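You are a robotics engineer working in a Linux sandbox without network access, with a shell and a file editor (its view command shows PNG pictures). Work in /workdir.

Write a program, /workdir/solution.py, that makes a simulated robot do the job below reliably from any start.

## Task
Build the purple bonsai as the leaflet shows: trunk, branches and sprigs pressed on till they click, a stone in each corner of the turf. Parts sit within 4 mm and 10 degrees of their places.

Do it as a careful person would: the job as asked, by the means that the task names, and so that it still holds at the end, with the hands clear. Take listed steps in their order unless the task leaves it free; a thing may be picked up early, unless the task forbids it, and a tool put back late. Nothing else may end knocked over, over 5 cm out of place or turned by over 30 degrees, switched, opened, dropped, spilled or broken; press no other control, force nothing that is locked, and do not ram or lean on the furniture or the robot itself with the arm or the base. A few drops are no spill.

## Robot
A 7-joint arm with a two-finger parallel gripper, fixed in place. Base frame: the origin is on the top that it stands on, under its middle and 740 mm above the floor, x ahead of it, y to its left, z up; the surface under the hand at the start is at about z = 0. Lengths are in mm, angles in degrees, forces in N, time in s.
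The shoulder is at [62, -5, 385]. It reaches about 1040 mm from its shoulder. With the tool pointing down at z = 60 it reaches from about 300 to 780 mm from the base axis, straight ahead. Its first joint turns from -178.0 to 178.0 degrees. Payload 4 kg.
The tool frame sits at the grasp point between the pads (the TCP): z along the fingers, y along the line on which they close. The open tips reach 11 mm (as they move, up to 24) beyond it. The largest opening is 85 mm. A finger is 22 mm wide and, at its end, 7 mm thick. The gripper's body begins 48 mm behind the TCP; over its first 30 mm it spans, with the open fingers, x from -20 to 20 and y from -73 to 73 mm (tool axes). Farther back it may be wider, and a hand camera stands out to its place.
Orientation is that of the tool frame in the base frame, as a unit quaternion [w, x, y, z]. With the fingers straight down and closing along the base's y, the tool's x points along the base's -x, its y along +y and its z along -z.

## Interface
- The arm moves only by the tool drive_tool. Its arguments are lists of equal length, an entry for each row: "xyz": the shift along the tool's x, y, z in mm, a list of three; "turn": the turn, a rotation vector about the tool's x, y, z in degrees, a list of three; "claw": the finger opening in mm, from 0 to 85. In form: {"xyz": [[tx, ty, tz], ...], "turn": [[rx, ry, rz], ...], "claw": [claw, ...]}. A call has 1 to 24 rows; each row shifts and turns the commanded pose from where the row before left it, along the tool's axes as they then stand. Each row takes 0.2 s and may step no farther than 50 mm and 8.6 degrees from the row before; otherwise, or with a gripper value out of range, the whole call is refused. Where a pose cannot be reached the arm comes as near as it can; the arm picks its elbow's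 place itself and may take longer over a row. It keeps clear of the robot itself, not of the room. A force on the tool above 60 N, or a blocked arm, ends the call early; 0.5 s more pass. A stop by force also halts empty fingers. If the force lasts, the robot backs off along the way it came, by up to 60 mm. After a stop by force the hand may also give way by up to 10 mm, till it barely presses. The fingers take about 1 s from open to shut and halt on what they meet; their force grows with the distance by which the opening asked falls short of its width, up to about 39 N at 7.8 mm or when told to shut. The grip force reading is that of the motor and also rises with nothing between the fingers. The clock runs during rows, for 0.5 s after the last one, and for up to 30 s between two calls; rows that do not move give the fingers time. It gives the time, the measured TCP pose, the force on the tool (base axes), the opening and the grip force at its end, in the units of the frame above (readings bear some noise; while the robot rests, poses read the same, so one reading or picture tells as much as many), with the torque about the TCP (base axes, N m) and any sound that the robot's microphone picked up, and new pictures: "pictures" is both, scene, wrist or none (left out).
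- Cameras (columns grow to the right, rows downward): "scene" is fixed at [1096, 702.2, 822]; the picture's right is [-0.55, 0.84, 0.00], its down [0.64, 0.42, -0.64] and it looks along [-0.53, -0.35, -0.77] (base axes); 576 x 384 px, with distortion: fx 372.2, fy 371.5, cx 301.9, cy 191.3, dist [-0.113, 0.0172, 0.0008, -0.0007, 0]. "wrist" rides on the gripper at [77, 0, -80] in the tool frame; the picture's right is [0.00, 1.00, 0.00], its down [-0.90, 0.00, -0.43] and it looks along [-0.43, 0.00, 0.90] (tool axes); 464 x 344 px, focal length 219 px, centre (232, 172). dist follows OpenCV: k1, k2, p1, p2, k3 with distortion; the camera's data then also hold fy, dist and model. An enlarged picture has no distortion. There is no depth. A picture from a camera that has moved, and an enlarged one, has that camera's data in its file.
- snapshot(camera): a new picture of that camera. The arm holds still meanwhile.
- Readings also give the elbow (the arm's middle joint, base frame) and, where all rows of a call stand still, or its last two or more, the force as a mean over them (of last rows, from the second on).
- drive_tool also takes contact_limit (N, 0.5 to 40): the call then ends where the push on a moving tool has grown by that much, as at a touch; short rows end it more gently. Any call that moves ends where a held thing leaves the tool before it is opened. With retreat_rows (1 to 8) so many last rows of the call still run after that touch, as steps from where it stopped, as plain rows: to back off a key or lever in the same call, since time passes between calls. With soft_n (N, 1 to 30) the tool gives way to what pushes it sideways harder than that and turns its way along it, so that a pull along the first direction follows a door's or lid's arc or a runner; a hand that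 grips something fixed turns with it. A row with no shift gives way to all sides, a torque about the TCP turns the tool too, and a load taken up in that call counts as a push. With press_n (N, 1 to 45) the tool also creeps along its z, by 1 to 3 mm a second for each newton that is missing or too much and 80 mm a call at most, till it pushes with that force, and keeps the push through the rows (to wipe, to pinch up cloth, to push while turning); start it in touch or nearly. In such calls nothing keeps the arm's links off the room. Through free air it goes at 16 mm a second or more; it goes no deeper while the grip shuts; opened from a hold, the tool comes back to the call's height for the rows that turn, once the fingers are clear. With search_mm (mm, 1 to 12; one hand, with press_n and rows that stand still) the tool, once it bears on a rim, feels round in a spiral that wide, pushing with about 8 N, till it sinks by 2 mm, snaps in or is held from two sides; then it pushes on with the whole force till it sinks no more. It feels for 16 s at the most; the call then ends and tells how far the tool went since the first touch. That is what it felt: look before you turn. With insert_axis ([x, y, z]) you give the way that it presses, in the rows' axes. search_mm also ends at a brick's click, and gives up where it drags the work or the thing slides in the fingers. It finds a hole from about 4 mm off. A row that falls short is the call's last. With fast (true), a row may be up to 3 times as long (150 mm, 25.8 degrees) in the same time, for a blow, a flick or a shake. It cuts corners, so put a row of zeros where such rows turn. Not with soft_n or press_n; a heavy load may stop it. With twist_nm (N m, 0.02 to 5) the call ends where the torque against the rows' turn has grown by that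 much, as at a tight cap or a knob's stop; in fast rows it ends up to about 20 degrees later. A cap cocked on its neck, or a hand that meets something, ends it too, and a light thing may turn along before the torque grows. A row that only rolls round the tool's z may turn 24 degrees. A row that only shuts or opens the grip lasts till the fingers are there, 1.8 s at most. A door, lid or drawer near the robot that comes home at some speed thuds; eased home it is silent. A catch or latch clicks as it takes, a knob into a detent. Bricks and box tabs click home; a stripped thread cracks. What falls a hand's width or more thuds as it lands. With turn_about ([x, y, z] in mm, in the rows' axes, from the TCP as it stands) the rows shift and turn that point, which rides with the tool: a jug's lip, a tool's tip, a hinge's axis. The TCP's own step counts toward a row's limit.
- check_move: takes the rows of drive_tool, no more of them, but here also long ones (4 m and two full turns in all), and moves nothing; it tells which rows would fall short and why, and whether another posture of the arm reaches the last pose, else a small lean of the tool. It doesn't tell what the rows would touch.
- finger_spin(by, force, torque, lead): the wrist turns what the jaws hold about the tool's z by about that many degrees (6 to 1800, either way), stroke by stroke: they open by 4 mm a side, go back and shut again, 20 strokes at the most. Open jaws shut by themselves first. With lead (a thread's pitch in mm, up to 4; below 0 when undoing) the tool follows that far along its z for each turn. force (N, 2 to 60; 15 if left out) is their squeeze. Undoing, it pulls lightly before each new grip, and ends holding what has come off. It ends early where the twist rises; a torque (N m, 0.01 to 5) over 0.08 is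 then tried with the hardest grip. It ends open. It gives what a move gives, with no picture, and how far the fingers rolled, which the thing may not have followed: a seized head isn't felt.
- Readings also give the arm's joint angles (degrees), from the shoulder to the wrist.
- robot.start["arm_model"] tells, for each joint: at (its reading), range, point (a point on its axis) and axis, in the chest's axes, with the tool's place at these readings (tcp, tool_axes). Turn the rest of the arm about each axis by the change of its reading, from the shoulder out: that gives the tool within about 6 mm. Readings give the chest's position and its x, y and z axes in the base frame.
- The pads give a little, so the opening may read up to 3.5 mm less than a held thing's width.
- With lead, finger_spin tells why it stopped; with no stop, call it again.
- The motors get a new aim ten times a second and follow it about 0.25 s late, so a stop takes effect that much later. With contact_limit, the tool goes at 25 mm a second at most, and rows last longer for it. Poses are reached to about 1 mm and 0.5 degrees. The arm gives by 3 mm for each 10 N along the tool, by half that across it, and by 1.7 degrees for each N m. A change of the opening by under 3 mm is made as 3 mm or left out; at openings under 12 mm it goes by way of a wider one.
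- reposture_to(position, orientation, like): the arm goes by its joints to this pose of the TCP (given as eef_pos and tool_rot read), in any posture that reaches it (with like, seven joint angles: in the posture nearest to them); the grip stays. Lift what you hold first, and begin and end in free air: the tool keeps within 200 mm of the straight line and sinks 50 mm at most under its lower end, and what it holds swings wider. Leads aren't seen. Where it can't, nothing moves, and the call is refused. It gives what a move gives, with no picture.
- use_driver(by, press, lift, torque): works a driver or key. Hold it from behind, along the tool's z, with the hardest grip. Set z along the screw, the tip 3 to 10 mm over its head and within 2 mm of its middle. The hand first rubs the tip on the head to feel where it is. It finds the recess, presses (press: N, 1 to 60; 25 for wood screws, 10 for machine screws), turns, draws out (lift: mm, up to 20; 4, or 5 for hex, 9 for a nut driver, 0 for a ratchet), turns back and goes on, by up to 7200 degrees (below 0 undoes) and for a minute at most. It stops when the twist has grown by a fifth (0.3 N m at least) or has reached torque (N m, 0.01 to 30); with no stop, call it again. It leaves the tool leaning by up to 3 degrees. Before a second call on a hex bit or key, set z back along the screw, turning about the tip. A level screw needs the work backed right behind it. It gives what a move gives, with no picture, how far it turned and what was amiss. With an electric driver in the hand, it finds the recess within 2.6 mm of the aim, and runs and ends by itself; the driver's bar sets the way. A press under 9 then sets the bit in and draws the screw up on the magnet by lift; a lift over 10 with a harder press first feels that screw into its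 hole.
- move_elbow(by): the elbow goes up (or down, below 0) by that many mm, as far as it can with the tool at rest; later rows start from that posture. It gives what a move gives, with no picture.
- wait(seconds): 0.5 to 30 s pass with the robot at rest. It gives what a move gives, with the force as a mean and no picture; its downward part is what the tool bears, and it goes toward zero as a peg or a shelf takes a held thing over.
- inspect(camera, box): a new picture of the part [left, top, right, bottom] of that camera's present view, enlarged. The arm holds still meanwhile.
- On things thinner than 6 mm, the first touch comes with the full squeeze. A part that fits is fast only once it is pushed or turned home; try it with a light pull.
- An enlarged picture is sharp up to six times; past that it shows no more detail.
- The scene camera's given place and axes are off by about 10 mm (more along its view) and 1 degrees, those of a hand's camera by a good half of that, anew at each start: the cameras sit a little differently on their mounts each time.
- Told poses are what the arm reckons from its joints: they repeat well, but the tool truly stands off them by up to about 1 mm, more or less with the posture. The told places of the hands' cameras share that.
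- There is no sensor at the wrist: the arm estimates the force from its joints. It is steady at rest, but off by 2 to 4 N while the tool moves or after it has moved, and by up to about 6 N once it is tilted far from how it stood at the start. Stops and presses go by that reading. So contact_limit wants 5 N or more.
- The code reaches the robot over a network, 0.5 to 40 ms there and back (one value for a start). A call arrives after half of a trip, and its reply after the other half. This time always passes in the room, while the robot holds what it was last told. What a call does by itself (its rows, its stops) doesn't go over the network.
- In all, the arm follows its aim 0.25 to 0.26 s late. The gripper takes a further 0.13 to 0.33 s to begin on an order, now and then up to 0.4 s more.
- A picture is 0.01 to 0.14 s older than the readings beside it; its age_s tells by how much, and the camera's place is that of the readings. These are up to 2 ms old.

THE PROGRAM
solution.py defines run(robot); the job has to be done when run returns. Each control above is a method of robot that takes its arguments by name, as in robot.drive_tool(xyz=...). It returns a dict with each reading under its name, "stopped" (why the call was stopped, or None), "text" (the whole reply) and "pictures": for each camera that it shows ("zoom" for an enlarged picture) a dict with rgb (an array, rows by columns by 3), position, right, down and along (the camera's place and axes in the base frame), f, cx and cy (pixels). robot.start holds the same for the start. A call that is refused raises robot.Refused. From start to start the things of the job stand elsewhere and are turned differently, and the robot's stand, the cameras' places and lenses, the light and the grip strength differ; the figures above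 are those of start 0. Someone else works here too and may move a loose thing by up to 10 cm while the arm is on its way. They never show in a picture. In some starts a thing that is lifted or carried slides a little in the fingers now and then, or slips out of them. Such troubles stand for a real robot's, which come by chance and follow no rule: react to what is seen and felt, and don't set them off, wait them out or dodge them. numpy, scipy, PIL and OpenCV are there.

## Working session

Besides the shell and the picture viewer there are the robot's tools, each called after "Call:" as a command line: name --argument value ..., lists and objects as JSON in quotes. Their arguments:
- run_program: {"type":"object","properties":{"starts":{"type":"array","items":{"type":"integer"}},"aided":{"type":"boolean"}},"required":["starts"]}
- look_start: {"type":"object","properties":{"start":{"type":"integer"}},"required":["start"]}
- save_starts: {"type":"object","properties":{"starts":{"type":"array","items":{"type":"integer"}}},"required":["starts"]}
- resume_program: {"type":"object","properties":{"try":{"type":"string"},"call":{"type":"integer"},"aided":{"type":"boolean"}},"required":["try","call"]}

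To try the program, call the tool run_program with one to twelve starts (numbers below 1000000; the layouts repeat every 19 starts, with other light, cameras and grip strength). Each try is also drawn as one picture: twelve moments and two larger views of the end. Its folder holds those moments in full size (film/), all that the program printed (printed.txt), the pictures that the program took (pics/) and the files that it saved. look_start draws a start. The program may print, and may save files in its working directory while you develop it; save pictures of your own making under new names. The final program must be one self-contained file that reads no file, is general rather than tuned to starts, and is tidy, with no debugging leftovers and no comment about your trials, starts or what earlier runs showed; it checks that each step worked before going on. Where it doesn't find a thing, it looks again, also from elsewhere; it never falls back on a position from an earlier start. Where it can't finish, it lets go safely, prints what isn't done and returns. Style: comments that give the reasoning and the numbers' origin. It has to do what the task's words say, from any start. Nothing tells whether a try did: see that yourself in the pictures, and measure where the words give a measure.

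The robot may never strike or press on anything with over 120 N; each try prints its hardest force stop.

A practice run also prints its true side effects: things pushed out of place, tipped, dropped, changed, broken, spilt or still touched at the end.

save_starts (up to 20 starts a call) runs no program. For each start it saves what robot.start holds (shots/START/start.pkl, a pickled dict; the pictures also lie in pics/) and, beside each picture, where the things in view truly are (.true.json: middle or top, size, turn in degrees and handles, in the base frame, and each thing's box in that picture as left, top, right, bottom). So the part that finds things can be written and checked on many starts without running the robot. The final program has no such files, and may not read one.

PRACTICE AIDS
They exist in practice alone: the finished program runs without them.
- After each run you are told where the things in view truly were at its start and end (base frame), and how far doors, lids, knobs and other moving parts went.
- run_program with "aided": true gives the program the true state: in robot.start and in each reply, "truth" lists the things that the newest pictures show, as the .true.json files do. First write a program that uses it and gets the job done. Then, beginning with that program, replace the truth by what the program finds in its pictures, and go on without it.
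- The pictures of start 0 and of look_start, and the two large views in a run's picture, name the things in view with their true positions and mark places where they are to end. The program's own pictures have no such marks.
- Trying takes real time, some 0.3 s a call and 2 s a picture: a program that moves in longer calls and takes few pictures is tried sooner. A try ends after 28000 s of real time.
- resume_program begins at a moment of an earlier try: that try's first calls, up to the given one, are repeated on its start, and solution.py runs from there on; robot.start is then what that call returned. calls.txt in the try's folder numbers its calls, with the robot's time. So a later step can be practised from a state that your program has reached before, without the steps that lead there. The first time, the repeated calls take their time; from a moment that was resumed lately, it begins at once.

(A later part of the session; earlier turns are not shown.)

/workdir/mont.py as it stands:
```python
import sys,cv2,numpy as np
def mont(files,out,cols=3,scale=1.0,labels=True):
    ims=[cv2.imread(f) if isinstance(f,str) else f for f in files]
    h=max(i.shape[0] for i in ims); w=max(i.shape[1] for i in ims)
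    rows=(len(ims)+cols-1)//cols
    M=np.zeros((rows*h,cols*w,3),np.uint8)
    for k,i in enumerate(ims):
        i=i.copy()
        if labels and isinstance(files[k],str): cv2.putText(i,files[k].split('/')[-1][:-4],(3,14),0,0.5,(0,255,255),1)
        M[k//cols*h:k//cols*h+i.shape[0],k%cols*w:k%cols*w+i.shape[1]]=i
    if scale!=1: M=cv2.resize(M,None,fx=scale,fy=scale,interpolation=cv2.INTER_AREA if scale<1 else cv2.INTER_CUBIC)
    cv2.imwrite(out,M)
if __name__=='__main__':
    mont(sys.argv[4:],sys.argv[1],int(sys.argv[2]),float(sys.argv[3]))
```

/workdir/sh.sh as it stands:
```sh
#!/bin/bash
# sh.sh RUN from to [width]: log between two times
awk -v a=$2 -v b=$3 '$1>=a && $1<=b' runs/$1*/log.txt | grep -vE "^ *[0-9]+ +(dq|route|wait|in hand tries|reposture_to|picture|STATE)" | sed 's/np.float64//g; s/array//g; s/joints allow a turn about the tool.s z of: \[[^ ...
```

```bash
cd /workdir; cat src/80_bench*
```

```text
# ---------------------------------------------------------------- the work bench: what is where, and moving over it

SPRIG_COUNT, PART_COUNT = 10, 18
BLACK_KINDS = (TRUNK, *BRANCHES.values())
ALL_KINDS = (SPRIG, STONE, *BLACK_KINDS)
LEAFLET = Shape([("white", sheet((-210.4, 210.4), (5, 306)))])
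STAND_SCREEN = screen_of([block((-97, 123), (-135, 220), (50, 104)), drum(60, 0, 100, 440, 55, count=8), drum(-55, 175, 100, 600, 35, count=8)])
FAR_REACHES = (20, 15, 10, 6, 4, 3, 2, 1.2, 0.8, 0.6)  # for fits that start from an uncalibrated camera
POT = np.vstack([rounded(117, 72, 14, RIM + 1), rounded(117, 72, 14, 56), rounded(102, 57, 14, 0)])


class Bench:
    def __init__(self, robot):
        self.arm = Arm(robot)
        self.kin = self.arm.kin
        self.planter = self.table = self.leaflet = self.held = None
        self.boards, self.loose = [], []
        self.built = []  # the steps that are done
        self.surveyed, self.counted = False, 0  # how many parts the last survey found, loose or built
        self.stock_in_doubt = self.planter_in_doubt = False

    def tree(self):
        return [Part(step.kind, self.planter.pose @ step.seat) for step in self.built]

    def obstacles(self, without=None):
        """Till all things are found, the lowest 130 mm over the table count as taken, and the leaflet as larger."""
        doubt = 3 if self.surveyed else 35
        tent = np.vstack([sheet((-212 - doubt, 212 + doubt), (0, 308 + doubt)) - doubt * EY, block((-212, 212), (0, 260), [0])])
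        rims = [chain_balls([(*a, 3), (*b, 3)], 8) for a, b in ((tent[0], tent[1]), (tent[1], tent[3]), (tent[3], tent[2]))]
        walls = [[0, -1, 0, TABLE_DEPTH - 45], [-1, 0, 0, TABLE_HALF + 250]]  # the bamboo wall's rails; the side wall
        things = [thing for thing in (self.planter, *self.boards, *self.loose, *self.tree()) if thing is not without]
        blocks = [np.float32([[0, 0, 1, 0 if self.surveyed else -130]]), faces(apply(self.leaflet, tent)), *STAND_BLOCKS,
                  *(np.float32([wall] @ inv(self.table)) for wall in walls),
                  *(faces(apply(thing.pose, thing.kind.core)) for thing in things if thing.kind.core is not None)]
        balls = np.vstack([STAND_BALLS, placed_balls(self.leaflet, np.vstack(rims))] + [thing.balls for thing in things])
        if without is not None and without.on_peg:  # the peg inside it is in nobody's way
            balls = balls[norm(balls[:, :3] - apply(without.pose, [0, 0, 6])) > 13]
        return Obstacles(blocks, balls)

    def to_edge(self, points):
        """How far points are inside the table's edges."""
        x, y, _ = np.moveaxis(apply(inv(self.table), points), -1, 0)
        return np.minimum(TABLE_HALF - np.abs(x), np.minimum(y, TABLE_DEPTH - y))

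    def in_planter(self, points, margin=0):
        return np.all(np.abs(apply(inv(self.planter.pose), points)[..., :2]) - margin < [110, 65], -1)

    def travel(self, postures, tools, costs, obstacles):
        """To the cheapest of these tool poses that there is a way to, in about its posture. Returns its number, or
        None. What is carried keeps off the table's edges if it can, in case it should slip."""
        load = self.held.balls if self.held else None
        for wary in (True, False) if self.held else (False,):
            for k in np.argsort(costs)[:min(np.isfinite(costs).sum(), 6)]:
                q, miss = self.kin.refine(tools[k], postures[k])
                ends = np.array([self.arm.tool[:3, 3], tools[k, :3, 3]])

                def allowed(places):
                    return self.to_edge(places) > np.minimum(120, (self.to_edge(ends) - 25 + 0.15 * norm((places[:, None] - ends)[..., :2])).min(1))

                route = miss < 2 and find_route(self.kin, obstacles, self.arm.joints, q, round(self.arm.opening), load, allowed if wary else None)
                log("route", route and len(route), "miss %.1f" % miss, q.round(), wary)  # DEV
                if route:
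                    with suppress(Refusal):  # the robot keeps clear of itself by rules of its own
                        self.arm.follow(route)
                        return k

    def vantage(self, target, distance, unlike=(), elevations=(88, 70, 55), rolled=False, steep=False):
        """Shows the hand camera a target, from a side (or with a roll) unlike that of earlier views. The target is
        put 12 degrees above the picture's middle, away from the fingers."""
        obstacles = self.obstacles()
        sides = np.vstack([heading(np.arange(0, 360, 30.0 if e < 85 else 360), e) for e in elevations])
        sight = target + sides[:, None] * np.arange(55, distance, 12)[:, None]
        hidden = short_of(np.minimum(obstacles.ball_gap(sight, 0), obstacles.block_gap(sight)), 20) if self.surveyed else 0 * sides[:, 0]
        axes = frame_zy(-sides, EY)[:, None] @ axis_turns(UP, np.arange(0, 360, 30.0)) @ rot([-12, 0, 0])
        cameras = pose((target + distance * sides)[:, None], axes).reshape(-1, 4, 4)
        tools = cameras @ inv(self.arm.mount)
        cost, q = best_postures(self.kin, obstacles, [tools], self.arm.joints)
        cost += np.repeat(6 * hidden + 3 * steep * norm(sides[:, :2]), axes.shape[1]) + np.where(obstacles.hand_gap(tools, round(self.arm.opening)) > 25, 0, np.inf)
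        for view in unlike:
            cost += 5 * short_of(angle_between(cameras[:, :3, 3] - target, view.pose[:3, 3] - target), 42)
            cost += 3 * rolled * short_of(angle_between(cameras[:, :3, 0], view.pose[:3, 0]), 80)
        if self.travel(q, tools, cost, obstacles) is None:
            if distance > 450:
                raise Trouble("no place to look from")
            self.vantage(target, distance + 90, unlike, elevations, rolled, steep)

    def look_round(self, target, distance, radius, count, elevations=(88, 70, 55), from_above=False):
        views = []
        for _ in range(count):
            self.vantage(target, distance, views, elevations, steep=from_above and not views)
            views.append(self.arm.look(target, radius).behind([self.held] if self.held else []))
        return views

    def find_room(self, view):
        planter = self.planter.pose if self.planter else find_planter([view])
        leaflet = None if planter is None else find_leaflet([view], planter)
        if leaflet is not None:
            self.planter = self.planter or Part(PLANTER, planter, play=(15, 15, 0.5, 0.05, 0.05, 5))
            self.leaflet, self.table = leaflet, find_table([view], leaflet)
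        return leaflet is not None

    def table_pixels(self, view):
        """What a view shows of the table and the boards round the planter, as the camera gave it."""
        places, inside = self.places(self.planter.pose[:3, 3], 300)
        places = places[~inside & (self.screened([view])[0].probe("open", places) > 0.99)]
        return sample(view.raw, view.project(places)[0])

    def calibrate(self):
        """Finds the planter, and with it how the two cameras really sit. Returns the views."""
        arm = self.arm
        arm.glide(shifted(arm.aim, max(420 - arm.aim[2, 3], 20) * UP))  # the leaflet is 270 mm high
        if not self.find_room(arm.scene) and not self.find_room(arm.look(camera="scene")):
            raise Trouble("the planter and the leaflet are not to be seen")
        DEV["tag"] = "cal"  # DEV
        views = []
        for distance in (400, 300, 260, 330, 260, 400):
            middle = apply(self.planter.pose, [0, 0, 60])
            self.vantage(middle, distance, views, rolled=True)
            if not views:
                arm.gains["wrist"] = colour_gains(self.table_pixels(arm.look()))
                log("gains", arm.gains["wrist"] * 100, arm.gains["scene"] * 100)  # DEV
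            views.append(arm.look(middle, 130 if distance < 400 else 220))
            if len(views) in (1, 3) and (found := find_planter(views)) is not None:
                self.planter.pose = found
        arm.mount = fit([self.planter], views, FAR_REACHES, NOMINAL_MOUNT)
        ends = self.planter.pose @ level_poses([0, 0, 0], 180)
        self.planter.pose = ends[probe_score(ends, DISC_PROBES, views).argmax()]
        arm.mount = fit([self.planter], views, mount=arm.mount)
        log("planter", self.planter.pose[:3, 3], azimuth_of(self.planter.pose[:3, 0]), "match", self.planter.match, probe_score(ends, DISC_PROBES, views), "mount", arm.mount[:3, 3])  # DEV
        if self.planter.match < 0.4:
            raise Trouble("the planter could not be measured")
        return views

    def screened(self, views, pot=True):
        """The views, knowing what stands in the way of the loose parts."""
        screens = [STAND_SCREEN, screen_of([sheet((-215, 215), (0, 312))], self.leaflet)] + bool(pot) * [screen_of([POT], self.planter.pose)]
        return [view.behind(screens + self.tree()) for view in views]

    def assembly(self, play, pivot=(0, 0, 0)):
        """The planter and all that is on it, as one body. Stones lie less exactly, so they only hide things. A pin
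        can still be made out through the outer leaves of a crown."""
        solids, limbs = [(COLOURS[colour], corners) for colour, corners in PLANTER.shape.solids], []
        for step in self.built:
            shape = sprig_shape(bush=0.75) if step.kind is SPRIG else step.kind.shape
            if step.kind is SPRIG:  # it covers its pin
                solids = [solid for solid in solids if solid[0] != "green" or norm(solid[1].mean(0) - step.seat[:3, 3]) > 15]
            solids += [("hidden" if step.kind is STONE else COLOURS[colour], apply(step.seat, corners)) for colour, corners in shape.solids]
            limbs += [placed_balls(step.seat, limb) for limb in shape.limbs]
        return Body(Shape(solids, limbs), self.planter.pose, play, pivot=pivot)

    def follow_planter(self, views):
        """Finds the planter again, where it was or elsewhere."""
        found = find_planter(views)
        starts = [self.planter.pose, *([] if found is None else found @ level_poses([0, 0, 0], 180))]
        bodies = []
        for start in starts:
            if angle_between(start[:3, 0], self.planter.pose[:3, 0]) < 90:
                bodies.append(self.assembly((8, 8, 0.3, 0.05, 0.05, 4)))
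                bodies[-1].pose = start
                fit(bodies[-1:], views, (12, 8, 5, 3, 2, 1.2, 0.8))
        log("follow planter", [(b.pose[:3, 3], b.match) for b in bodies])  # DEV
        best = max(bodies, key=lambda body: body.match)
        if best.match > 0.3:
            self.planter.pose = best.pose

    def watch_planter(self):
        """Someone may have moved the planter, or the hand may have dragged it. The scene camera tells."""
        DEV["tag"] = "watch"  # DEV
        middle, body = apply(self.planter.pose, [0, 0, 100]), self.assembly((4, 4, 0.3, 0.05, 0.05, 2))
        view = self.arm.look(middle, 170, "scene")
        fit([body], [view], (7, 5, 3, 2, 1.2, 0.8))
        log("watch", (body.pose - self.planter.pose)[:3, 3], "%.1f" % gap(body.pose, self.planter.pose)[1], "match %.2f" % body.match, body.seen)  # DEV
        shift, turn = gap(body.pose, self.planter.pose)
        if body.seen > 40 and (body.match < 0.3 or shift > 4 or turn > 2):
            self.follow_planter([self.arm.look(middle, 300, "scene")])
            self.planter_in_doubt = True
        elif body.seen > 100 and body.match > 0.45 and shift > 1.5:
            self.planter.pose = body.pose
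        if self.planter_in_doubt:
            self.follow_planter(self.look_round(apply(self.planter.pose, [0, 0, 100]), 330, 160, 2))
            self.planter_in_doubt = False
            self.tune_scene()

    def tune_scene(self):
        """For when the hand camera has just seen the planter. The tree shows the scene camera's own error better than
        the flat rim did, which leaves it up to 10 mm off at the height of the pins."""
        DEV["tag"] = "tune"  # DEV
        body, view = self.assembly(None), self.arm.look(apply(self.planter.pose, [0, 0, 100]), 170, "scene")
        view.play = SCENE_DOUBT
        for _ in range(2):
            fit([body], [view], (12, 10, 8, 6, 5, 4, 3, 2, 1.2, 0.8))
            view.pose = view.fitted
        log("tune scene", (view.pose - self.arm.scene.pose)[:3, 3], "match %.2f" % body.match, body.seen)  # DEV
        if body.match > 0.45 and body.seen > 100:
            self.arm.scene.pose = view.pose

    def survey(self, views=()):
        """Looks over both halves of the table with both cameras, and finds everything anew. Given the views of the
        calibration, it refines that: from far off, a roll of the hand camera on its mount shows better."""
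        arm, halves, wide, close = self.arm, [], [], []
        for x in (330, -370):
            DEV["tag"] = "near" if x > 0 else "far"  # DEV
            halves.append(self.look_round(apply(self.table, [x, 240, 20]), 420, 400, 3))
            DEV["tag"] = "scene"  # DEV
            close.append(arm.look(apply(self.planter.pose, [0, 0, 60]), 150, "scene"))
            wide.append(arm.look(apply(self.table, [-x, 240, 20]), 300, "scene"))  # the half that the arm is not over
        near, far = halves
        if views:
            before = arm.mount  # DEV
            arm.mount = fit([self.planter], [*views, *near, *far], FAR_REACHES, arm.mount)
            log("mount refit", (arm.mount - before)[:3, 3], rotvec(before[:3, :3].T @ arm.mount[:3, :3]), "match %.2f" % self.planter.match)  # DEV
        for view in close:
            if not arm.scene_is_calibrated and (found := calibrate_scene(view, self.planter.pose)) is not None:
                arm.scene.pose, arm.scene_is_calibrated = found, True
                self.find_room(arm.scene)
        if arm.scene_is_calibrated:
            for half, view in zip((far, near), wide):
                view.pose = arm.scene.pose
                half.append(view)
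        if self.counted:
            self.follow_planter([*near, *far])
        leaflet = Body(LEAFLET, self.leaflet, (10, 10, 0.1, 0.1, 0.1, 2))
        fit([leaflet], [view.behind([screen_of([POT], self.planter.pose)]) for view in [*views, *near, *far]], (15, 10, 6, 4, 3, 2))
        log("leaflet match", leaflet.match, (leaflet.pose - self.leaflet)[:3, 3])  # DEV
        self.leaflet, self.surveyed = leaflet.pose, True
        boards = [find_board(kind, self.screened(some), apply(self.table, block(side * np.arange(100, 550, 20), np.arange(100, 450, 20), [0])))
                  for kind, some, side in zip(BOARDS, (near, far), (1, -1))]
        self.boards, self.loose = [board for board in boards if board], []
        self.take_stock([*views, *near, *far], apply(self.table, [0, 300, 0]), 800, ALL_KINDS)
        if self.built and sum(thing.kind is SPRIG for thing in self.loose + self.built) < SPRIG_COUNT:
            self.search_tree()
        self.stock_in_doubt, self.counted = False, len(self.loose) + len(self.built)

    def search_tree(self):
        """A sprig that has dropped may be caught between the twigs."""
        DEV["tag"] = "tree"  # DEV
        views = self.look_round(apply(self.planter.pose, [0, 0, 170]), 330, 170, 3, (55, 42, 30))
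        places = apply(self.planter.pose, block(np.arange(-150, 130, 7), np.arange(-80, 140, 7), np.arange(TURF + 33, 260, 33)))
        views = [view.behind(self.loose) for view in self.screened(views)]
        self.loose += [part for part in find_sprigs(views, places) if not any(norm(part.middle - other.middle) < 25 for other in self.tree())]

    def places(self, middle, radius):
        """A fine grid of points on the table, the boards and the turf, and which of them are in the planter."""
        places = around(middle * [1, 1, 0], radius, 7)
        on_leaflet, in_planter = apply(inv(self.leaflet), places), np.abs(apply(inv(self.planter.pose), places))
        inside = np.all(in_planter < [100, 55, 9], 1)
        free = inside | np.any(in_planter > [112, 67, 9], 1)
        free &= (self.to_edge(places) > -12) & (norm(places - middle * [1, 1, 0]) < radius)
        free &= (np.abs(on_leaflet[:, 0]) > 212) | (on_leaflet[:, 1] < -5)
        for board in self.boards:
            places[np.all(np.abs(apply(inv(board.pose), places)) <= board.kind.core[-1], 1), 2] = BOARD_TOP
        places[inside, 2] = TURF
        return places[free], inside[free]

    def take_stock(self, views, middle, radius, kinds):
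        """Finds the loose parts of these kinds round a point. They replace those that were thought to be there."""
        places, inside = self.places(middle, radius)
        outer, inner = self.screened(views), self.screened(views, pot=False)
        found, turf_too = [], bool(self.counted and inside.any())  # it is bare at first
        for kind, finder in ((SPRIG, find_sprigs), (STONE, find_stones)):
            if kind in kinds:
                found += finder(outer, places[~inside]) + (finder(inner, places[inside]) if turf_too else [])
        for some, level in [(outer, 0)] + [(inner, TURF)] * turf_too:  # the turf is dark and green too
            wanted = [kind for kind in BLACK_KINDS if kind in kinds and all(part.kind is not kind for part in self.built + found)]
            found += find_black_parts(wanted, some, level, lambda p: (self.to_edge(p) > 0) & (norm((p - middle)[:, :2]) < radius + 60)
                                      & (self.in_planter(p, 40) | (level == 0))) if wanted else []
        found = [part for part in found if not any(overlap(part, other) for other in self.tree())]

        def outdated(old):
            in_sight = sum(view.probe("open", ring(old.middle, 12, 6)).min() > 0.5 for view in outer) >= 2
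            return (any(new.kind is old.kind and (old.kind in BLACK_KINDS or norm(new.middle - old.middle) < 25) for new in found)
                    or old.kind in kinds and in_sight and norm((old.middle - middle)[:2]) < radius - 25)

        self.loose = [old for old in self.loose if not outdated(old)] + found
        for part in found:
            part.views = inner if part.middle[2] > TURF else outer
        log("stock", [(p.kind.name[:5], *p.middle.round().astype(int).tolist(), round(float(angle_between(p.pose[:3, 2], UP)))) for p in found], len(self.loose))  # DEV
        return found
```

```bash
cd /workdir; cat src/60_arm*; cat src/50_plan*
```

```text
# ---------------------------------------------------------------- driving the arm

class Arm:
    """The robot's controls, with what has to be remembered between calls."""

    def __init__(self, robot):
        self.robot, self.reading = robot, robot.start
        self.kin = Kinematics(robot.start)
        self.aim = self.tool  # rows count from the commanded pose, not from the measured one
        self.claw = 85.0
        self.mount = NOMINAL_MOUNT
        scene, self.wrist = (robot.start["pictures"][camera] for camera in ("scene", "wrist"))
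        self.gains = dict(scene=colour_gains(scene["rgb"].reshape(-1, 3)), wrist=np.ones(3))  # table and wall are both of wood
        self.scene = View(dict(scene, gains=self.gains["scene"]), robot_body(self.kin, self.joints, self.opening), self.tool)
        self.settled, self.scene_is_calibrated = True, False
        self.clicks = 0  # how many snaps the microphone has heard

    @property
    def tool(self):
        w, x, y, z = self.reading["tool_rot"]
        return pose(self.reading["eef_pos"], Rotation.from_quat([x, y, z, w]).as_matrix())

    @property
    def joints(self):
        return np.array(self.reading["joint angles"], float)

    @property
    def opening(self):
        return float(self.reading["grip_width"])

    @property
    def force(self):
        return np.array(self.reading["ft_force"], float)

    def call(self, control, **arguments):
        try:
            self.reading = getattr(self.robot, control)(**arguments)
        except self.robot.Refused as refusal:
            raise Refusal(f"{control} was refused: {refusal}") from None
        self.settled = False
        DEV["cpu"] = time.process_time()  # DEV
        self.listen(self.reading)
        log(control, {k: v for k, v in arguments.items() if k not in ("xyz", "turn", "claw", "like", "orientation", "position")}, "->", brief(self.reading))  # DEV
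        return self.reading["stopped"]

    def listen(self, reply):
        heard = [line for line in reply["text"].splitlines() if line.startswith("heard")]
        self.clicks += sum(line.count("snap") + line.count("click") for line in heard)

    def drive(self, poses, **options):
        """Rows through these poses. Returns why the call was stopped, or None."""
        steps = inv(np.array([self.aim, *poses[:-1]])) @ np.array(poses)
        stopped = self.call("drive_tool", xyz=steps[:, :3, 3].tolist(), turn=rotvec(steps[:, :3, :3]).tolist(),
                            claw=[self.claw] * len(poses), **options)
        self.aim = self.tool if stopped or "press_n" in options or gap(self.tool, poses[-1])[0] > 6 else poses[-1]
        return stopped

    def line(self, target, step=25.0, **options):
        """Straight to a pose, ending with a still row in which the arm catches up."""
        distance, angle = gap(self.aim, target)
        count = int(np.clip(np.ceil(max(distance / step, angle / 6)), 1, 23))
        return self.drive([between(self.aim, target, k / count) for k in range(1, count + 1)] + [target], **options)

    def glide(self, target, step=25.0):
        """A straight move that should meet nothing."""
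        stopped = self.line(target, step)
        if stopped or gap(self.tool, target)[0] > 6:
            raise Trouble(f"a straight move fell short ({stopped})")
        self.settled = True

    def push(self, force, aside=0.0):
        """Pushes straight down."""
        self.drive([shifted(self.aim, aside)] * 4, press_n=force, insert_axis=(-self.aim[2, :3]).tolist())

    def press(self, forces, clicks, floor):
        """Presses harder and harder till a new click is heard, or till the tool is so low that the fingers must be
        sliding (which it returns), and takes the load off again. The arm gives 1.5 to 3 mm for each 10 N, and not
        straight: a third of a push goes sideways and would cock the part, so it makes way for that."""
        before, given = self.force, np.zeros(3)
        for force in forces:
            if self.clicks == clicks and self.tool[2, 3] > floor:
                aside = 0.13 * (self.force - before) * [1, 1, 0]
                self.push(force, aside)
                given += aside
                log("pressed", force, "%.1f" % (self.tool[2, 3] - floor), given)  # DEV
        sunk = self.tool[2, 3] <= floor
        for share in (0.6, 0.4, 0, 0):
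            if self.force[2] > 6:
                self.drive([shifted(self.aim, 0.17 * self.force[2] * UP - share * given)] * 2)
        return sunk

    def grip(self, opening):
        opening = float(np.clip(opening, 0, 85))
        if opening != self.claw:
            self.claw = opening
            self.drive([self.aim])

    def rest(self):
        if not self.settled:
            self.call("wait", seconds=0.5)
            self.settled = True

    def follow(self, route):
        """Goes through postures in short hops. On a long one the robot may choose a way of its own, which takes no
        account of the room."""
        for goal in route:
            start = self.joints
            hops = int(max(np.abs(goal - start) @ JOINT_WEIGHT / 70, np.abs(goal - start).max() / 45)) + 1
            for share in np.arange(1, hops + 1) / hops:
                self.hop(start + share * (goal - start))

    def hop(self, q, splits=2):
        target = self.kin.forward(q)
        x, y, z, w = Rotation.from_matrix(target[:3, :3]).as_quat().tolist()
        t0, q0 = self.reading["t"] + time.process_time() - DEV.get("cpu", 0), self.joints  # DEV
        try:
            stopped = self.call("reposture_to", position=target[:3, 3].tolist(), orientation=[w, x, y, z], like=q.tolist())
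        except Refusal:  # as a rule, only because the wrist passes through its straight posture
            log("   REFUSED hop", q0, q)  # DEV
            if splits == 0:
                raise
            self.hop((self.joints + q) / 2, splits - 1)
            return self.hop(q, splits - 1)
        log("   dq", (self.joints - q).round(), "dt %.1f" % (self.reading["t"] - t0), q0.round(), q.round())  # DEV
        self.aim = target
        if stopped or gap(self.tool, target)[0] > 10:
            self.aim = self.tool
            raise Trouble(f"the arm was stopped on its way ({stopped or 'it met something'})")

    def camera(self):
        """The hand camera as it stands, without a new picture."""
        return View(self.wrist, hand_body(self.opening), self.tool, self.mount)

    def look(self, at=None, radius=None, camera="wrist"):
        """A new picture: the whole view, or enlarged to show a ball of this radius round a point."""
        self.rest()
        whole = self.camera() if camera == "wrist" else self.scene
        if at is None or not whole.shows(at):
            reply = self.robot.snapshot(camera=camera)
        else:
            middle, depth = whole.project(at)
            share = np.clip(2 * radius * whole.focal[1] / depth / whole.size[1], 1 / 6, 1)
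            corner = np.clip(middle - share * whole.size / 2, 0, (1 - share) * whole.size)
            reply = self.robot.inspect(camera=camera, box=[*corner.tolist(), *(corner + share * whole.size).tolist()])
        self.listen(reply)
        self.reading = dict(self.reading, t=reply.get("t", self.reading["t"])); DEV["cpu"] = time.process_time()  # DEV
        picture = dict(reply["pictures"].get("zoom") or reply["pictures"][camera], gains=self.gains[camera])
        DEV["truth"] = reply.get("truth")  # DEV
        if camera == "wrist":
            view = View(picture, hand_body(self.opening), self.tool, self.mount)
        else:
            view = View(picture, robot_body(self.kin, self.joints, self.opening), self.tool)
            view.pose = self.scene.pose
        keep(view, picture, self)  # DEV
        return view


# ---------------------------------------------------------------- keeping clear and planning

class Trouble(Exception):
    """A step did not work as planned."""


class Refusal(Trouble):
    """The robot would not make a move."""


def faces(corners):
    """The planes (outward normal, offset) of a convex block."""
    return np.unique(ConvexHull(corners).equations.round(4), axis=0).astype(np.float32)


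# The robot's own stand, measured in pictures: the plate, the foot under it, the pole and the arm's column.
STAND_BLOCKS = [faces(block((-97, 123), (-135, 220), (50, 104))), faces(drum(0, 0, -10, 60, 115, count=8)),
                faces(drum(-55, 175, 100, 1500, 45, count=8))]
STAND_BALLS = loop_balls([(-89, -127, 96), (115, -127, 96), (115, 212, 96), (-89, 212, 96)], 8, 16)
COLUMN = faces(drum(60, 0, 100, 440, 62, count=8))


class Obstacles:
    """What the robot has to keep clear of: convex blocks and balls. Gaps are told up to FAR."""

    FAR = 40.0

    def __init__(self, blocks, balls):
        self.blocks, self.balls = blocks, balls
        self.tree = cKDTree(self.balls[:, :3])

    def block_gap(self, points, radii=0.0, blocks=None):
        """The least gap of each group of balls (groups x balls x 3) to the blocks."""
        points = points.astype(np.float32)
        gaps = np.full(len(points), self.FAR)
        middle = points.mean(1)
        size = norm(points - middle[:, None]).max(1) + np.max(radii)
        for planes in blocks or self.blocks + [COLUMN]:
            near = (middle @ planes[:, :3].T + planes[:, 3]).max(1) < size + self.FAR
            outside = np.full(points[near].shape[:2], -np.inf, np.float32)
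            for plane in planes:
                np.maximum(outside, points[near] @ plane[:3] + plane[3], outside)
            gaps[near] = np.minimum(gaps[near], (outside - radii).min(1))
        return gaps

    def ball_gap(self, points, radii):
        distance, nearest = self.tree.query(points, 3, distance_upper_bound=self.FAR + np.max(radii) + 10)
        return np.minimum(((distance - np.r_[self.balls[:, 3], 0][nearest]).min(-1) - radii).min(1), self.FAR)

    def hand_gap(self, tools, opening, most=FAR):
        near = self.balls[cKDTree(tools[:, :3, 3] - 110 * tools[:, :3, 2]).query(self.balls[:, :3])[0] < 170 + most]
        return np.minimum(self.block_gap(apply(tools, hand_corners(opening))), gap_to_balls(tools, opening, near, most=most))

    def load_gap(self, tools, load):
        points = apply(tools, load[:, :3])
        return np.minimum(self.block_gap(points, load[:, 3]), self.ball_gap(points, load[:, 3]))

    def arm_gap(self, kin, q):
        """The links, about 95 mm thick, as rows of balls."""
        tools, points, _ = kin.chain(q)
        shoulder, elbow, wrist, flange = points[:, 1], points[:, 3], points[:, 5], tools[:, :3, 3] - 255 * tools[:, :3, 2]
        upper = shoulder[:, None] + np.linspace(0.4, 1, 5)[:, None] * (elbow - shoulder)[:, None]
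        fore = np.concatenate([elbow[:, None] + np.linspace(0.15, 1, 6)[:, None] * (wrist - elbow)[:, None], flange[:, None]], 1)
        return np.minimum.reduce([self.block_gap(upper, 55, self.blocks), self.block_gap(fore, 52), self.ball_gap(fore, 52)])


JOINT_WEIGHT = np.array([1.0, 1.0, 0.6, 0.8, 0.5, 0.6, 0.25])  # about how far each joint swings the hand
SWIVELS = (0, -25, 25, -55, 55)


def short_of(value, wish):
    """0 where a value is as good as wished, rising to 1 as it falls to nothing."""
    return np.clip(1 - value / wish, 0, None)


def best_postures(kin, obstacles, stations, near):
    """For tool poses that follow each other on short straight ways (stations x ways x 4 x 4): the cost of each way
    (inf where the arm cannot go it) and the best posture at its first station."""
    q = np.stack([kin.postures(station, SWIVELS) for station in stations])
    slack = kin.slack(q).min(0)
    fine = (slack > 3) & (np.abs(q - q[0]).max((0, 3)) < 50)
    cost = np.full(fine.shape, np.inf)
    if fine.any():
        ways = q[:, fine]
        gap_left = np.min([obstacles.arm_gap(kin, postures) for postures in ways[:2]], 0)
        # A straight wrist or elbow makes small moves of the tool into large ones of the joints.
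        bent = short_of(np.abs(ways[..., 5]).min(0), 25) + short_of(ways[..., 3].min(0), 25)
        cost[fine] = np.where(gap_left > 4, 2 * short_of(slack[fine], 15) + 2 * short_of(gap_left, 30) + 2 * bent
                              + np.abs(ways[0] - near) @ JOINT_WEIGHT / 300, np.inf)
    cost += np.tile(np.abs(SWIVELS), 2) / 120
    best = cost.argmin(1)
    rows = np.arange(len(best))
    return cost[rows, best], np.nan_to_num(q[0, rows, best])


BACK_OFF, LIFT = 70.0, 40.0  # the open hand comes and goes along its fingers; the full hand goes up and down


def rate_grips(kin, obstacles, tools, widths, spare, near, least=1.2, way=UP):
    """The cost of taking or leaving a thing with the hand at each of these poses, and the postures there."""
    clear = np.full(len(tools), 8.0)
    for width in np.unique(widths):
        for back, up, opening in ([(0, 0, width), (0, 0, width + spare)] + [(b, 0, width + spare) for b in (20, 45, BACK_OFF)]
                                  + [(0, u, width) for u in (15, LIFT)]):
            rows = np.nonzero((widths == width) & (clear > least))[0]
            moved = shifted(tools[rows] @ pose([0, 0, -back]), up * way)
            over_table = apply(moved, hand_corners(opening))[..., 2].min(1, initial=99) > least
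            clear[rows[~over_table]] = least
            if over_table.any():
                rows = rows[over_table]
                clear[rows] = np.minimum(clear[rows], obstacles.hand_gap(moved[over_table], opening, 8) - 0.04 * (back + up))
    cost, q = np.full(len(tools), np.inf), np.zeros((len(tools), 7))
    rows = clear > least
    if rows.any():
        at = tools[rows]
        cost[rows], q[rows] = best_postures(kin, obstacles, [at, at @ pose([0, 0, -BACK_OFF]), shifted(at, LIFT * way)], near)
    return cost + 4 * short_of(clear, 7) ** 2, q


def loose_grips(kin, obstacles, part, count=1500):
    """Random pinches on a part's holds, among those that the arm can reach and that keep the hand off the table.
    Near the end of its reach few will do, and only fingers that point away from the shoulder."""
    way = part.middle - kin.shoulder
    far = np.clip((norm(way) - 800) / 200, 0, 1)
    random, kind, many = np.random.default_rng(part.failures), part.kind, int((20 + 50 * far) * count)
    holds = kind.holds[random.integers(len(kind.holds), size=many)]
    widths = 2 * holds[:, 3]
    fingers = heading(azimuth_of(way) + random.uniform(-1, 1, many) * (180 - 135 * far), -np.degrees(np.arcsin(random.uniform(0.15, 1, many))))
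    axes = frame_zy(fingers, np.cross(UP, fingers) + 1e-6) @ axis_turns(UP, random.normal(0, 25, many) + random.choice((0, 180), many))
    upright = fingers[:, 2] < -0.9
    axes[upright] = axes[upright] @ axis_turns(UP, random.uniform(0, 360, upright.sum()))
    depth = random.uniform(3.5, 10, many)  # of the pad past the hold's middle
    tools = pose(apply(part.pose, holds[:, :3]), axes) @ pose(np.column_stack([random.uniform(-5, 5, many), 0 * depth, depth - tip_depth(widths)]))
    rows = np.nonzero((kin.slack(kin.postures(tools, (0, -40, 40))) > 3).any(1))[0][:4 * count]
    for width in np.unique(widths):
        some = rows[widths[rows] == width]
        rows = np.setdiff1d(rows, some[obstacles.block_gap(apply(tools[some], hand_corners(width + kind.spare))) < 1])
    rows = rows[:count]
    weight_arm = norm(holds[rows, :3] - kind.middle) / 60  # far from its middle a part hangs askew
    return kind.pinches(inv(part.pose) @ tools[rows], widths[rows], 1.5 + weight_arm + short_of(depth[rows], 7))


def find_route(kin, obstacles, start, goal, opening, load=None, allowed=None):
    """Postures to go through, joint by joint, or None. Tries the shortest ways through a cloud of raised postures
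    and checks only those. `allowed` says where the tool may be."""

    def gaps(q):
        tools = kin.forward(q)
        found = np.minimum(obstacles.hand_gap(tools, opening, 25), obstacles.arm_gap(kin, q))
        found = found if load is None else np.minimum(found, obstacles.load_gap(tools, load))
        return (found if allowed is None else np.where(allowed(tools[:, :3, 3]), found, -1)), tools[:, :3, 3]

    end_gaps, ends = gaps(np.array([start, goal]))

    def free(q):
        """20 mm to spare, except near an end that is itself closer than that to something."""
        found, places = gaps(q)
        return found > np.minimum(20, (end_gaps - 1.5 + 0.12 * norm(places[:, None] - ends)).min(1))

    def way_is_free(a, b):
        steps = int(np.abs(b - a) @ JOINT_WEIGHT / 1.8) + 3
        return free(np.linspace(a, b, steps)).all()

    if way_is_free(start, goal):
        return [goal]
    random = np.random.default_rng(0)
    for count, scatter in ((50, 10), (200, 30)):
        share = np.r_[np.zeros(count // 4), np.ones(count // 4), random.random(count // 2)]
        cloud = start + share[:, None] * (goal - start)
        cloud += random.normal(0, scatter, cloud.shape) * (0.15 + 4 * share * (1 - share))[:, None]
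        tools = kin.forward(cloud) @ pose(np.outer(random.uniform(0, 80, len(cloud)), -UP))
        raised = kin.refine(shifted(tools, np.outer(random.uniform(0, 10 * scatter + 130, len(cloud)), UP)), cloud, 4)[0]
        cloud[:, 1] -= np.sign(cloud[:, 1]) * random.uniform(0, scatter + 15, len(cloud))  # with a straight wrist, only the shoulder lifts the hand calmly
        cloud = np.vstack([raised, cloud[::2]])
        nodes = np.vstack([start, goal, cloud[free(cloud) & (kin.slack(cloud) > 4)]])
        length = norm((nodes[:, None] - nodes) * JOINT_WEIGHT) + 12
        length[0, 1] = length[1, 0] = 0  # no link
        known = set()
        for _ in range(3 * count):
            before = dijkstra(length, indices=1, return_predecessors=True)[1]
            if before[0] < 0:
                break
            route = [0]
            while route[-1] != 1:
                route.append(before[route[-1]])
            for a, b in zip(route, route[1:]):
                if (a, b) not in known and not way_is_free(nodes[a], nodes[b]):
                    length[a, b] = length[b, a] = 0
                    break
                known.add((a, b))
            else:
                return list(nodes[route[1:]])
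    return None
```

```bash
cd /workdir; grep -n "def find_in_hand" -A 62 src/72*; cat src/00_head.py | head -30; cat src/05_dev.py; cat prep.py; cat tmp/t17.py
```

```text
240:def find_in_hand(held, view, opening):
241-    """The pads centre a part, but it may roll between them, turn or slide. If it is not found near where it is
242-    thought to be, fits start from farther and farther off."""
243-    kind, play, pinch = held.kind, hold_play(held.kind), np.array([0, 0, tip_depth(opening) - 9])
244-    if kind is SPRIG:
245-        held.shape = sprig_shape(min(opening / 40, 1))
246-        held.pose = pose(held.pose[:3, 3], frame_zy(held.pose[:3, 2], EY))
247-        pinch = apply(held.pose, CROWN)
248-    if kind is STONE and opening < 29:  # it has turned its narrow side to the pads
249-        across = held.pose[:3, 1] * np.sign(held.pose[1, 1])
250-        held.pose = nudged(held.pose, np.r_[0, -held.middle[1], 0, np.degrees(np.cross(across, EY))], held.middle)
251-    random, trials = np.random.default_rng(0), []
252-    for count, scatter in ((1, 0), (8, 1), (20, 2)):
253-        starts = [nudged(held.pose, six, pinch) for six in scatter * random.normal(size=(count, 6)) * play * [1.5, 0.4, 1.5, 1.7, 1.7, 1.7]]
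254-        if scatter == 1 and kind in BLACK_KINDS:
255-            starts += swung_poses(held, view, pinch)
256-        for start in starts:
257-            trial = Body(held.shape, start, max(1, scatter) * play, True, apply(inv(start), pinch))
258-            fit([trial], [view], (6, 5, 4, 3, 2, 1.2, 0.8, 0.6))
259-            moved = np.r_[apply(trial.pose @ inv(held.pose), pinch) - pinch, rotvec(trial.pose[:3, :3] @ held.pose[:3, :3].T)] / play
260-            filled = view.probe("stem", apply(trial.placed(view), STEM_PROBES)).mean() if kind is SPRIG else 1  # or it lies on leaves
261-            trials.append((trial.match * min(trial.seen / 14, 1) - 0.015 * norm(moved) - 2 * max(0.3 - filled, 0), trial))
262-        score, best = max(trials, key=lambda trial: trial[0])
263-        if score > (0.65 if kind is SPRIG else 0.5):
264-            break
265-    log("   in hand tries", len(trials), "score %.2f" % score)  # DEV
266-    if score > 0.25:
267-        held.pose, held.pivot = best.pose, best.pivot
268-    held.match, held.seen = best.match, best.seen
269-    return score > 0.25
270-
271-
272-
273-def find_stem(scene, held, eye):
274-    """Slides the end of a held sprig's stem along the line of sight from another eye, till its outline parts stem
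275-    colour from the rest in the scene camera's picture. Returns that shift, or None. Nothing counts as hidden here,
276-    as the rough shape of the hand would often cover a stem that does show."""
277-    view, at = copy(scene), held.placed(scene)
278-    view.screens, view.masks = [], {}
279-    o = outline(view, [Body(Shape([("lilac", held.shape.solids[0][1])]), at)], 2)
280-    if o is None:
281-        return None
282-    low, sight = apply(inv(at), o["point"])[:, 2] < 9, unit(at[:3, 3] - eye)
283-    along, aside = block(np.arange(-12, 12.1, 0.4), (-1.2, 0, 1.2), [0]).T[:2]
284-    shifts = np.outer(along, sight) + np.outer(aside, unit(np.cross(sight, at[:3, 3] - view.pose[:3, 3])))
285-    pixels, depth = view.project(o["point"][low] + shifts[:, None])
286-    score = stem_step(view, pixels, view.focal[0] / depth[..., None] * o["normal"][low]).mean(1) / 2 - 0.03 * np.abs(aside)
287-    k = np.argmax(score - 0.01 * np.abs(along))
288-    return along[k] * sight if score[k] > 0.4 else None
289-
from contextlib import suppress
from copy import copy
from functools import cached_property, lru_cache

import cv2
import numpy as np
from scipy import ndimage
from scipy.optimize import least_squares
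from scipy.sparse.csgraph import dijkstra
from scipy.spatial import ConvexHull, cKDTree
from scipy.spatial.distance import cdist
from scipy.spatial.transform import Rotation

# ---------------------------------------------------------------- geometry
# Poses are 4 x 4 matrices, lengths mm, angles degrees unless said otherwise.

EX, EY, UP = np.eye(3)


def unit(v):
    v = np.asarray(v, float)
    return v / np.maximum(np.linalg.norm(v, axis=-1, keepdims=True), 1e-12)


def norm(v):
    return np.linalg.norm(v, axis=-1)


def rot(vector):
    """Rotation matrix of a rotation vector in degrees."""
import pickle, time, sys, traceback  # DEV
np.set_printoptions(precision=1, suppress=True, linewidth=200)  # DEV
DEV = dict(file=None, views=[], tag="", robot=None, t0=time.time())  # DEV
def log(*a):  # DEV
    if DEV["robot"] is None: return  # DEV
    if DEV["file"] is None: DEV["file"] = open("log.txt", "w")  # DEV
    print("%4d" % (time.time() - DEV["t0"]), *a, file=DEV["file"], flush=True)  # DEV
def brief(r):  # DEV
    known = ("t:", "eef_pos", "tool_rot", "ft_force", "mean force", "moment", "grip", "joint angles", "elbow", "chest")  # DEV
    extra = " | ".join(l for l in r["text"].splitlines() if not l.startswith(known))  # DEV
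    return "t%.0f %s F%s w%.1f %s" % (r["t"], r["eef_pos"], r["ft_force"], r["grip_width"], extra[:330])  # DEV
def keep(view, picture, arm):  # DEV
    view.number = len(DEV["views"]) + 1  # DEV
    DEV["views"].append(dict({k: v for k, v in picture.items() if k != "rgb"}, tool=None if view.fixed else view.tool, pose=view.pose, opening=arm.opening, q=arm.joints, arm_tool=arm.tool, tag=DEV["tag"], sum=int(picture["rgb"].sum())))  # DEV
    log("picture", view.number, DEV["tag"], "f%d" % picture["f"])  # DEV
def save(name, thing):  # DEV
    pickle.dump(thing, open(name + ".pkl", "wb"))  # DEV
def note_truth(part, tool=np.eye(4)):  # DEV
    things = DEV.get("truth") or []  # DEV
    things = things["things"] if isinstance(things, dict) else things  # DEV
    T = tool @ part.pose  # DEV
    centre = {"sprig": (0, 0, 30), "stone": (0, 0, 10), "trunk": (1, 17, 89), "long branch": (48, -1, 37), "short branch": (39.5, 0, 36), "forked branch": (34, 0, 37)}[part.kind.name]  # DEV
    mine = apply(T, centre)  # DEV
    near = [t for t in things if part.kind.name in t["name"]]  # DEV
    if near: t = min(near, key=lambda t: norm(t["centre"] - mine)); log("   truth", t["centre"], t["yaw"], t["tilt"], "err", mine - t["centre"], "az %.0f tilt %.0f" % (azimuth_of(T[:3, 0]), angle_between(T[:3, 2], UP)))  # DEV
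#!/usr/bin/env python3
# prep.py [run state [stop]] : builds solution.py (optionally to resume) and tells the call number
import sys,glob,pickle,os
a=sys.argv[1:]; main=os.environ.get('MAIN','')
path=None; stop=int(a[2]) if len(a)>2 else 99
if a and a[0]!='-':
    R=glob.glob(f'/workdir/runs/{a[0]}*')[0]; path=f'{R}/{a[1]}.pkl'; t=pickle.load(open(path,'rb'))['t']
    calls=[l.split() for l in open(R+'/calls.txt') if l[0].isdigit()]
    n=max(int(c[0]) for c in calls if float(c[1])<=t+0.45); print(os.path.basename(R),'call',n,'t',t,calls[n-1:n+1])
open('/workdir/exp/cfg.py','w').write(f'RESUME={path!r}; STOP={stop}; PATIENCE={os.environ.get("PAT",3)}; SKIP={os.environ.get("SKIP","()")}\ndef HOOK(job, steps):\n    '+os.environ.get('HOOK','pass')+'\n')
os.system('cd /workdir && ./build.sh exp/cfg.py exp/state.py '+main)
from dev import *
job,steps=loadjob('031_start34','done7')
t=time.time()
for s in steps[8:10]:
    part,c=job.choose(s); print(s.name,np.sort(c)[[0,50,100]],time.time()-t)
job,steps=loadjob('030_start2','held14')
s=[s for s in steps if s not in job.built][0]; print(s.name)
goals=job.planter.pose@s.seat@s.ways; ob=job.obstacles(); tools=goals@inv(job.held.pose)
cost,q=rate_grips(job.kin,ob,tools,np.full(len(tools),42),5,job.arm.joints,-2); print(cost.round(1)); print(job.blindness(tools,q,goals[0],ob).round(1))
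```

```bash
cd /workdir; (time python tmp/b2.py) 2>&1 | tail -8; (time python tmp/h1.py "[{}]") 2>&1 | tail -6; (time python tmp/r1.py) 2>&1 | tail -6
```

```text
src rms [1.52 1.14 1.51] med 0.73 >1.5/3/6: 20 8 3 of 81 scene ok 70 33s

real	0m35.323s
user	0m33.018s
sys	0m0.704s
   32/36 190 True [-0.28  0.24  4.95] dtilt -2 true tilt 3 match 0.48 65 w42
{} 70 rms [1.32 1.34 1.5  1.85] match [8.5 9.6] 5s

real	0m6.023s
user	0m5.654s
sys	0m0.133s
 [ 1.23  0.05  0.81 46.5 ]
 [ 2.24  0.23  0.98 53.  ]]

real	0m51.514s
user	0m46.167s
sys	0m0.381s
```

```bash
cd /workdir; python tmp/r1.py 2>&1 | head -8; cat tmp/r1.py; cat tmp/dev.py; ./sh.sh 033_start37 0 9999 220 | head -70
```

```text
30/0 [115, 116] [1.  0.9 0. ] dt 0 tilt 0 m 0.18 11
30/2 [120, 121] [-0.1 -1.7 -1.5] dt 13 tilt 90 m 0.69 49
30/5 [148, 149] [-3.4 -0.2  0.3] dt 0 tilt 90 m 0.60 40
32/31 [134, 135] [-3.2 -0.7 -0.3] dt -0 tilt 90 m 0.57 44
32/35 [169, 170] [-1.6  4.  -1. ] dt -0 tilt 90 m 0.40 10
32/35 [225, 226] [ 1.7  0.8 -2.4] dt 0 tilt 90 m 1.00 48
68 [[ 0.52  0.01  0.57 32.7 ]
 [ 1.23  0.05  0.81 46.5 ]
# regression of locating sprigs
from dev import *
import re
E=[]
for R in sorted(glob.glob('runs/03[02]_*')):
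    run=os.path.basename(R); V=resumed(run); step=''; pics=[]; L=open(R+'/log.txt').read().splitlines()
    try: job,steps=loadjob(run,'done7')
    except Exception: continue
    for i,l in enumerate(L):
        if '=====' in l: step=l
        m=re.search(r'picture (\d+) (\w+)',l)
        if m: pics=pics+[int(m.group(1))] if m.group(2)=='locate' else []
        if 'located match' in l and 'sprig' in step and 'truth' in L[i+1] and len(pics)==2:
            g=re.search(r'truth \[([^\]]*)\] (\S+) (\S+) err \[([^\]]*)\]',L[i+1]); c=np.array(eval(g.group(1))); e0=np.array(g.group(4).split(),float)
            if norm(e0)>20: continue
            job.loose=[]; found=job.take_stock([V[k] for k in pics],c,70,{SPRIG})
            if not found: print(run,pics,'none'); continue
            p=min(found,key=lambda p:norm(p.middle-c)); fit([p],p.views,(5,3,2,1.2,.8,.6)); e=apply(p.pose,[0,0,30])-c; dt=angle_between(p.pose[:3,2],UP)-float(g.group(3))
            E.append([norm(e),abs(dt),p.match,p.seen])
            if norm(e)>3 or abs(dt)>8 or p.match<0.45 or p.seen<16: print(run[1:3]+'/'+run[9:],pics,e.round(1),'dt %.0f'%dt,'tilt',g.group(3),'m %.2f'%p.match,p.seen)
E=np.array(E); print(len(E),np.percentile(E,(10,50,90),axis=0))
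   1 drive_tool {} -> t2 [34.1, 496.0, 420.5] F[-1.2, 0.3, -0.1] w85.2 
  44 planter [263.6 458.8   0. ] -59.496285199701525 match 0.10565110565110565 [-2.5  2.3] mount [ 74.9   3.3 -85. ]
  44 TROUBLE the planter could not be measured
  45 drive_tool {} -> t66 [398.8, 416.4, 420.2] F[0.0, 1.3, -1.3] w85.2 
  85 planter [272.1 494.   -0.1] -58.20685319555355 match 0.7896414342629482 [-11.8  11.7] mount [ 77.3  -4.8 -80.2]
  92    REFUSED hop [ 81.   14.2   0.5 108.9 -12.7  72.2  29.8] [ 87.7  15.2   0.1 105.9 -11.   73.1  65.3]
  92    REFUSED hop [ 81.   14.2   0.5 108.9 -12.7  72.2  29.8] [ 84.4  14.7   0.3 107.4 -11.9  72.6  47.5]
  93    REFUSED hop [ 80.9  14.7  -2.  107.8 -11.6  72.5  37.5] [ 84.4  14.7   0.3 107.4 -11.9  72.6  47.5]
 163 TROUBLE no place to look from
 177 drive_tool {} -> t174 [-36.1, 321.5, 420.0] F[-0.6, 1.3, -1.0] w85.2 
 204 planter [271.9 494.1  -0.8] -58.76091874685308 match 0.741337630942788 [ 11.5 -11.6] mount [ 76.6  -4.3 -79. ]
 261 TROUBLE no place to look fromcat: tmp/dev.py: No such file or directory
```

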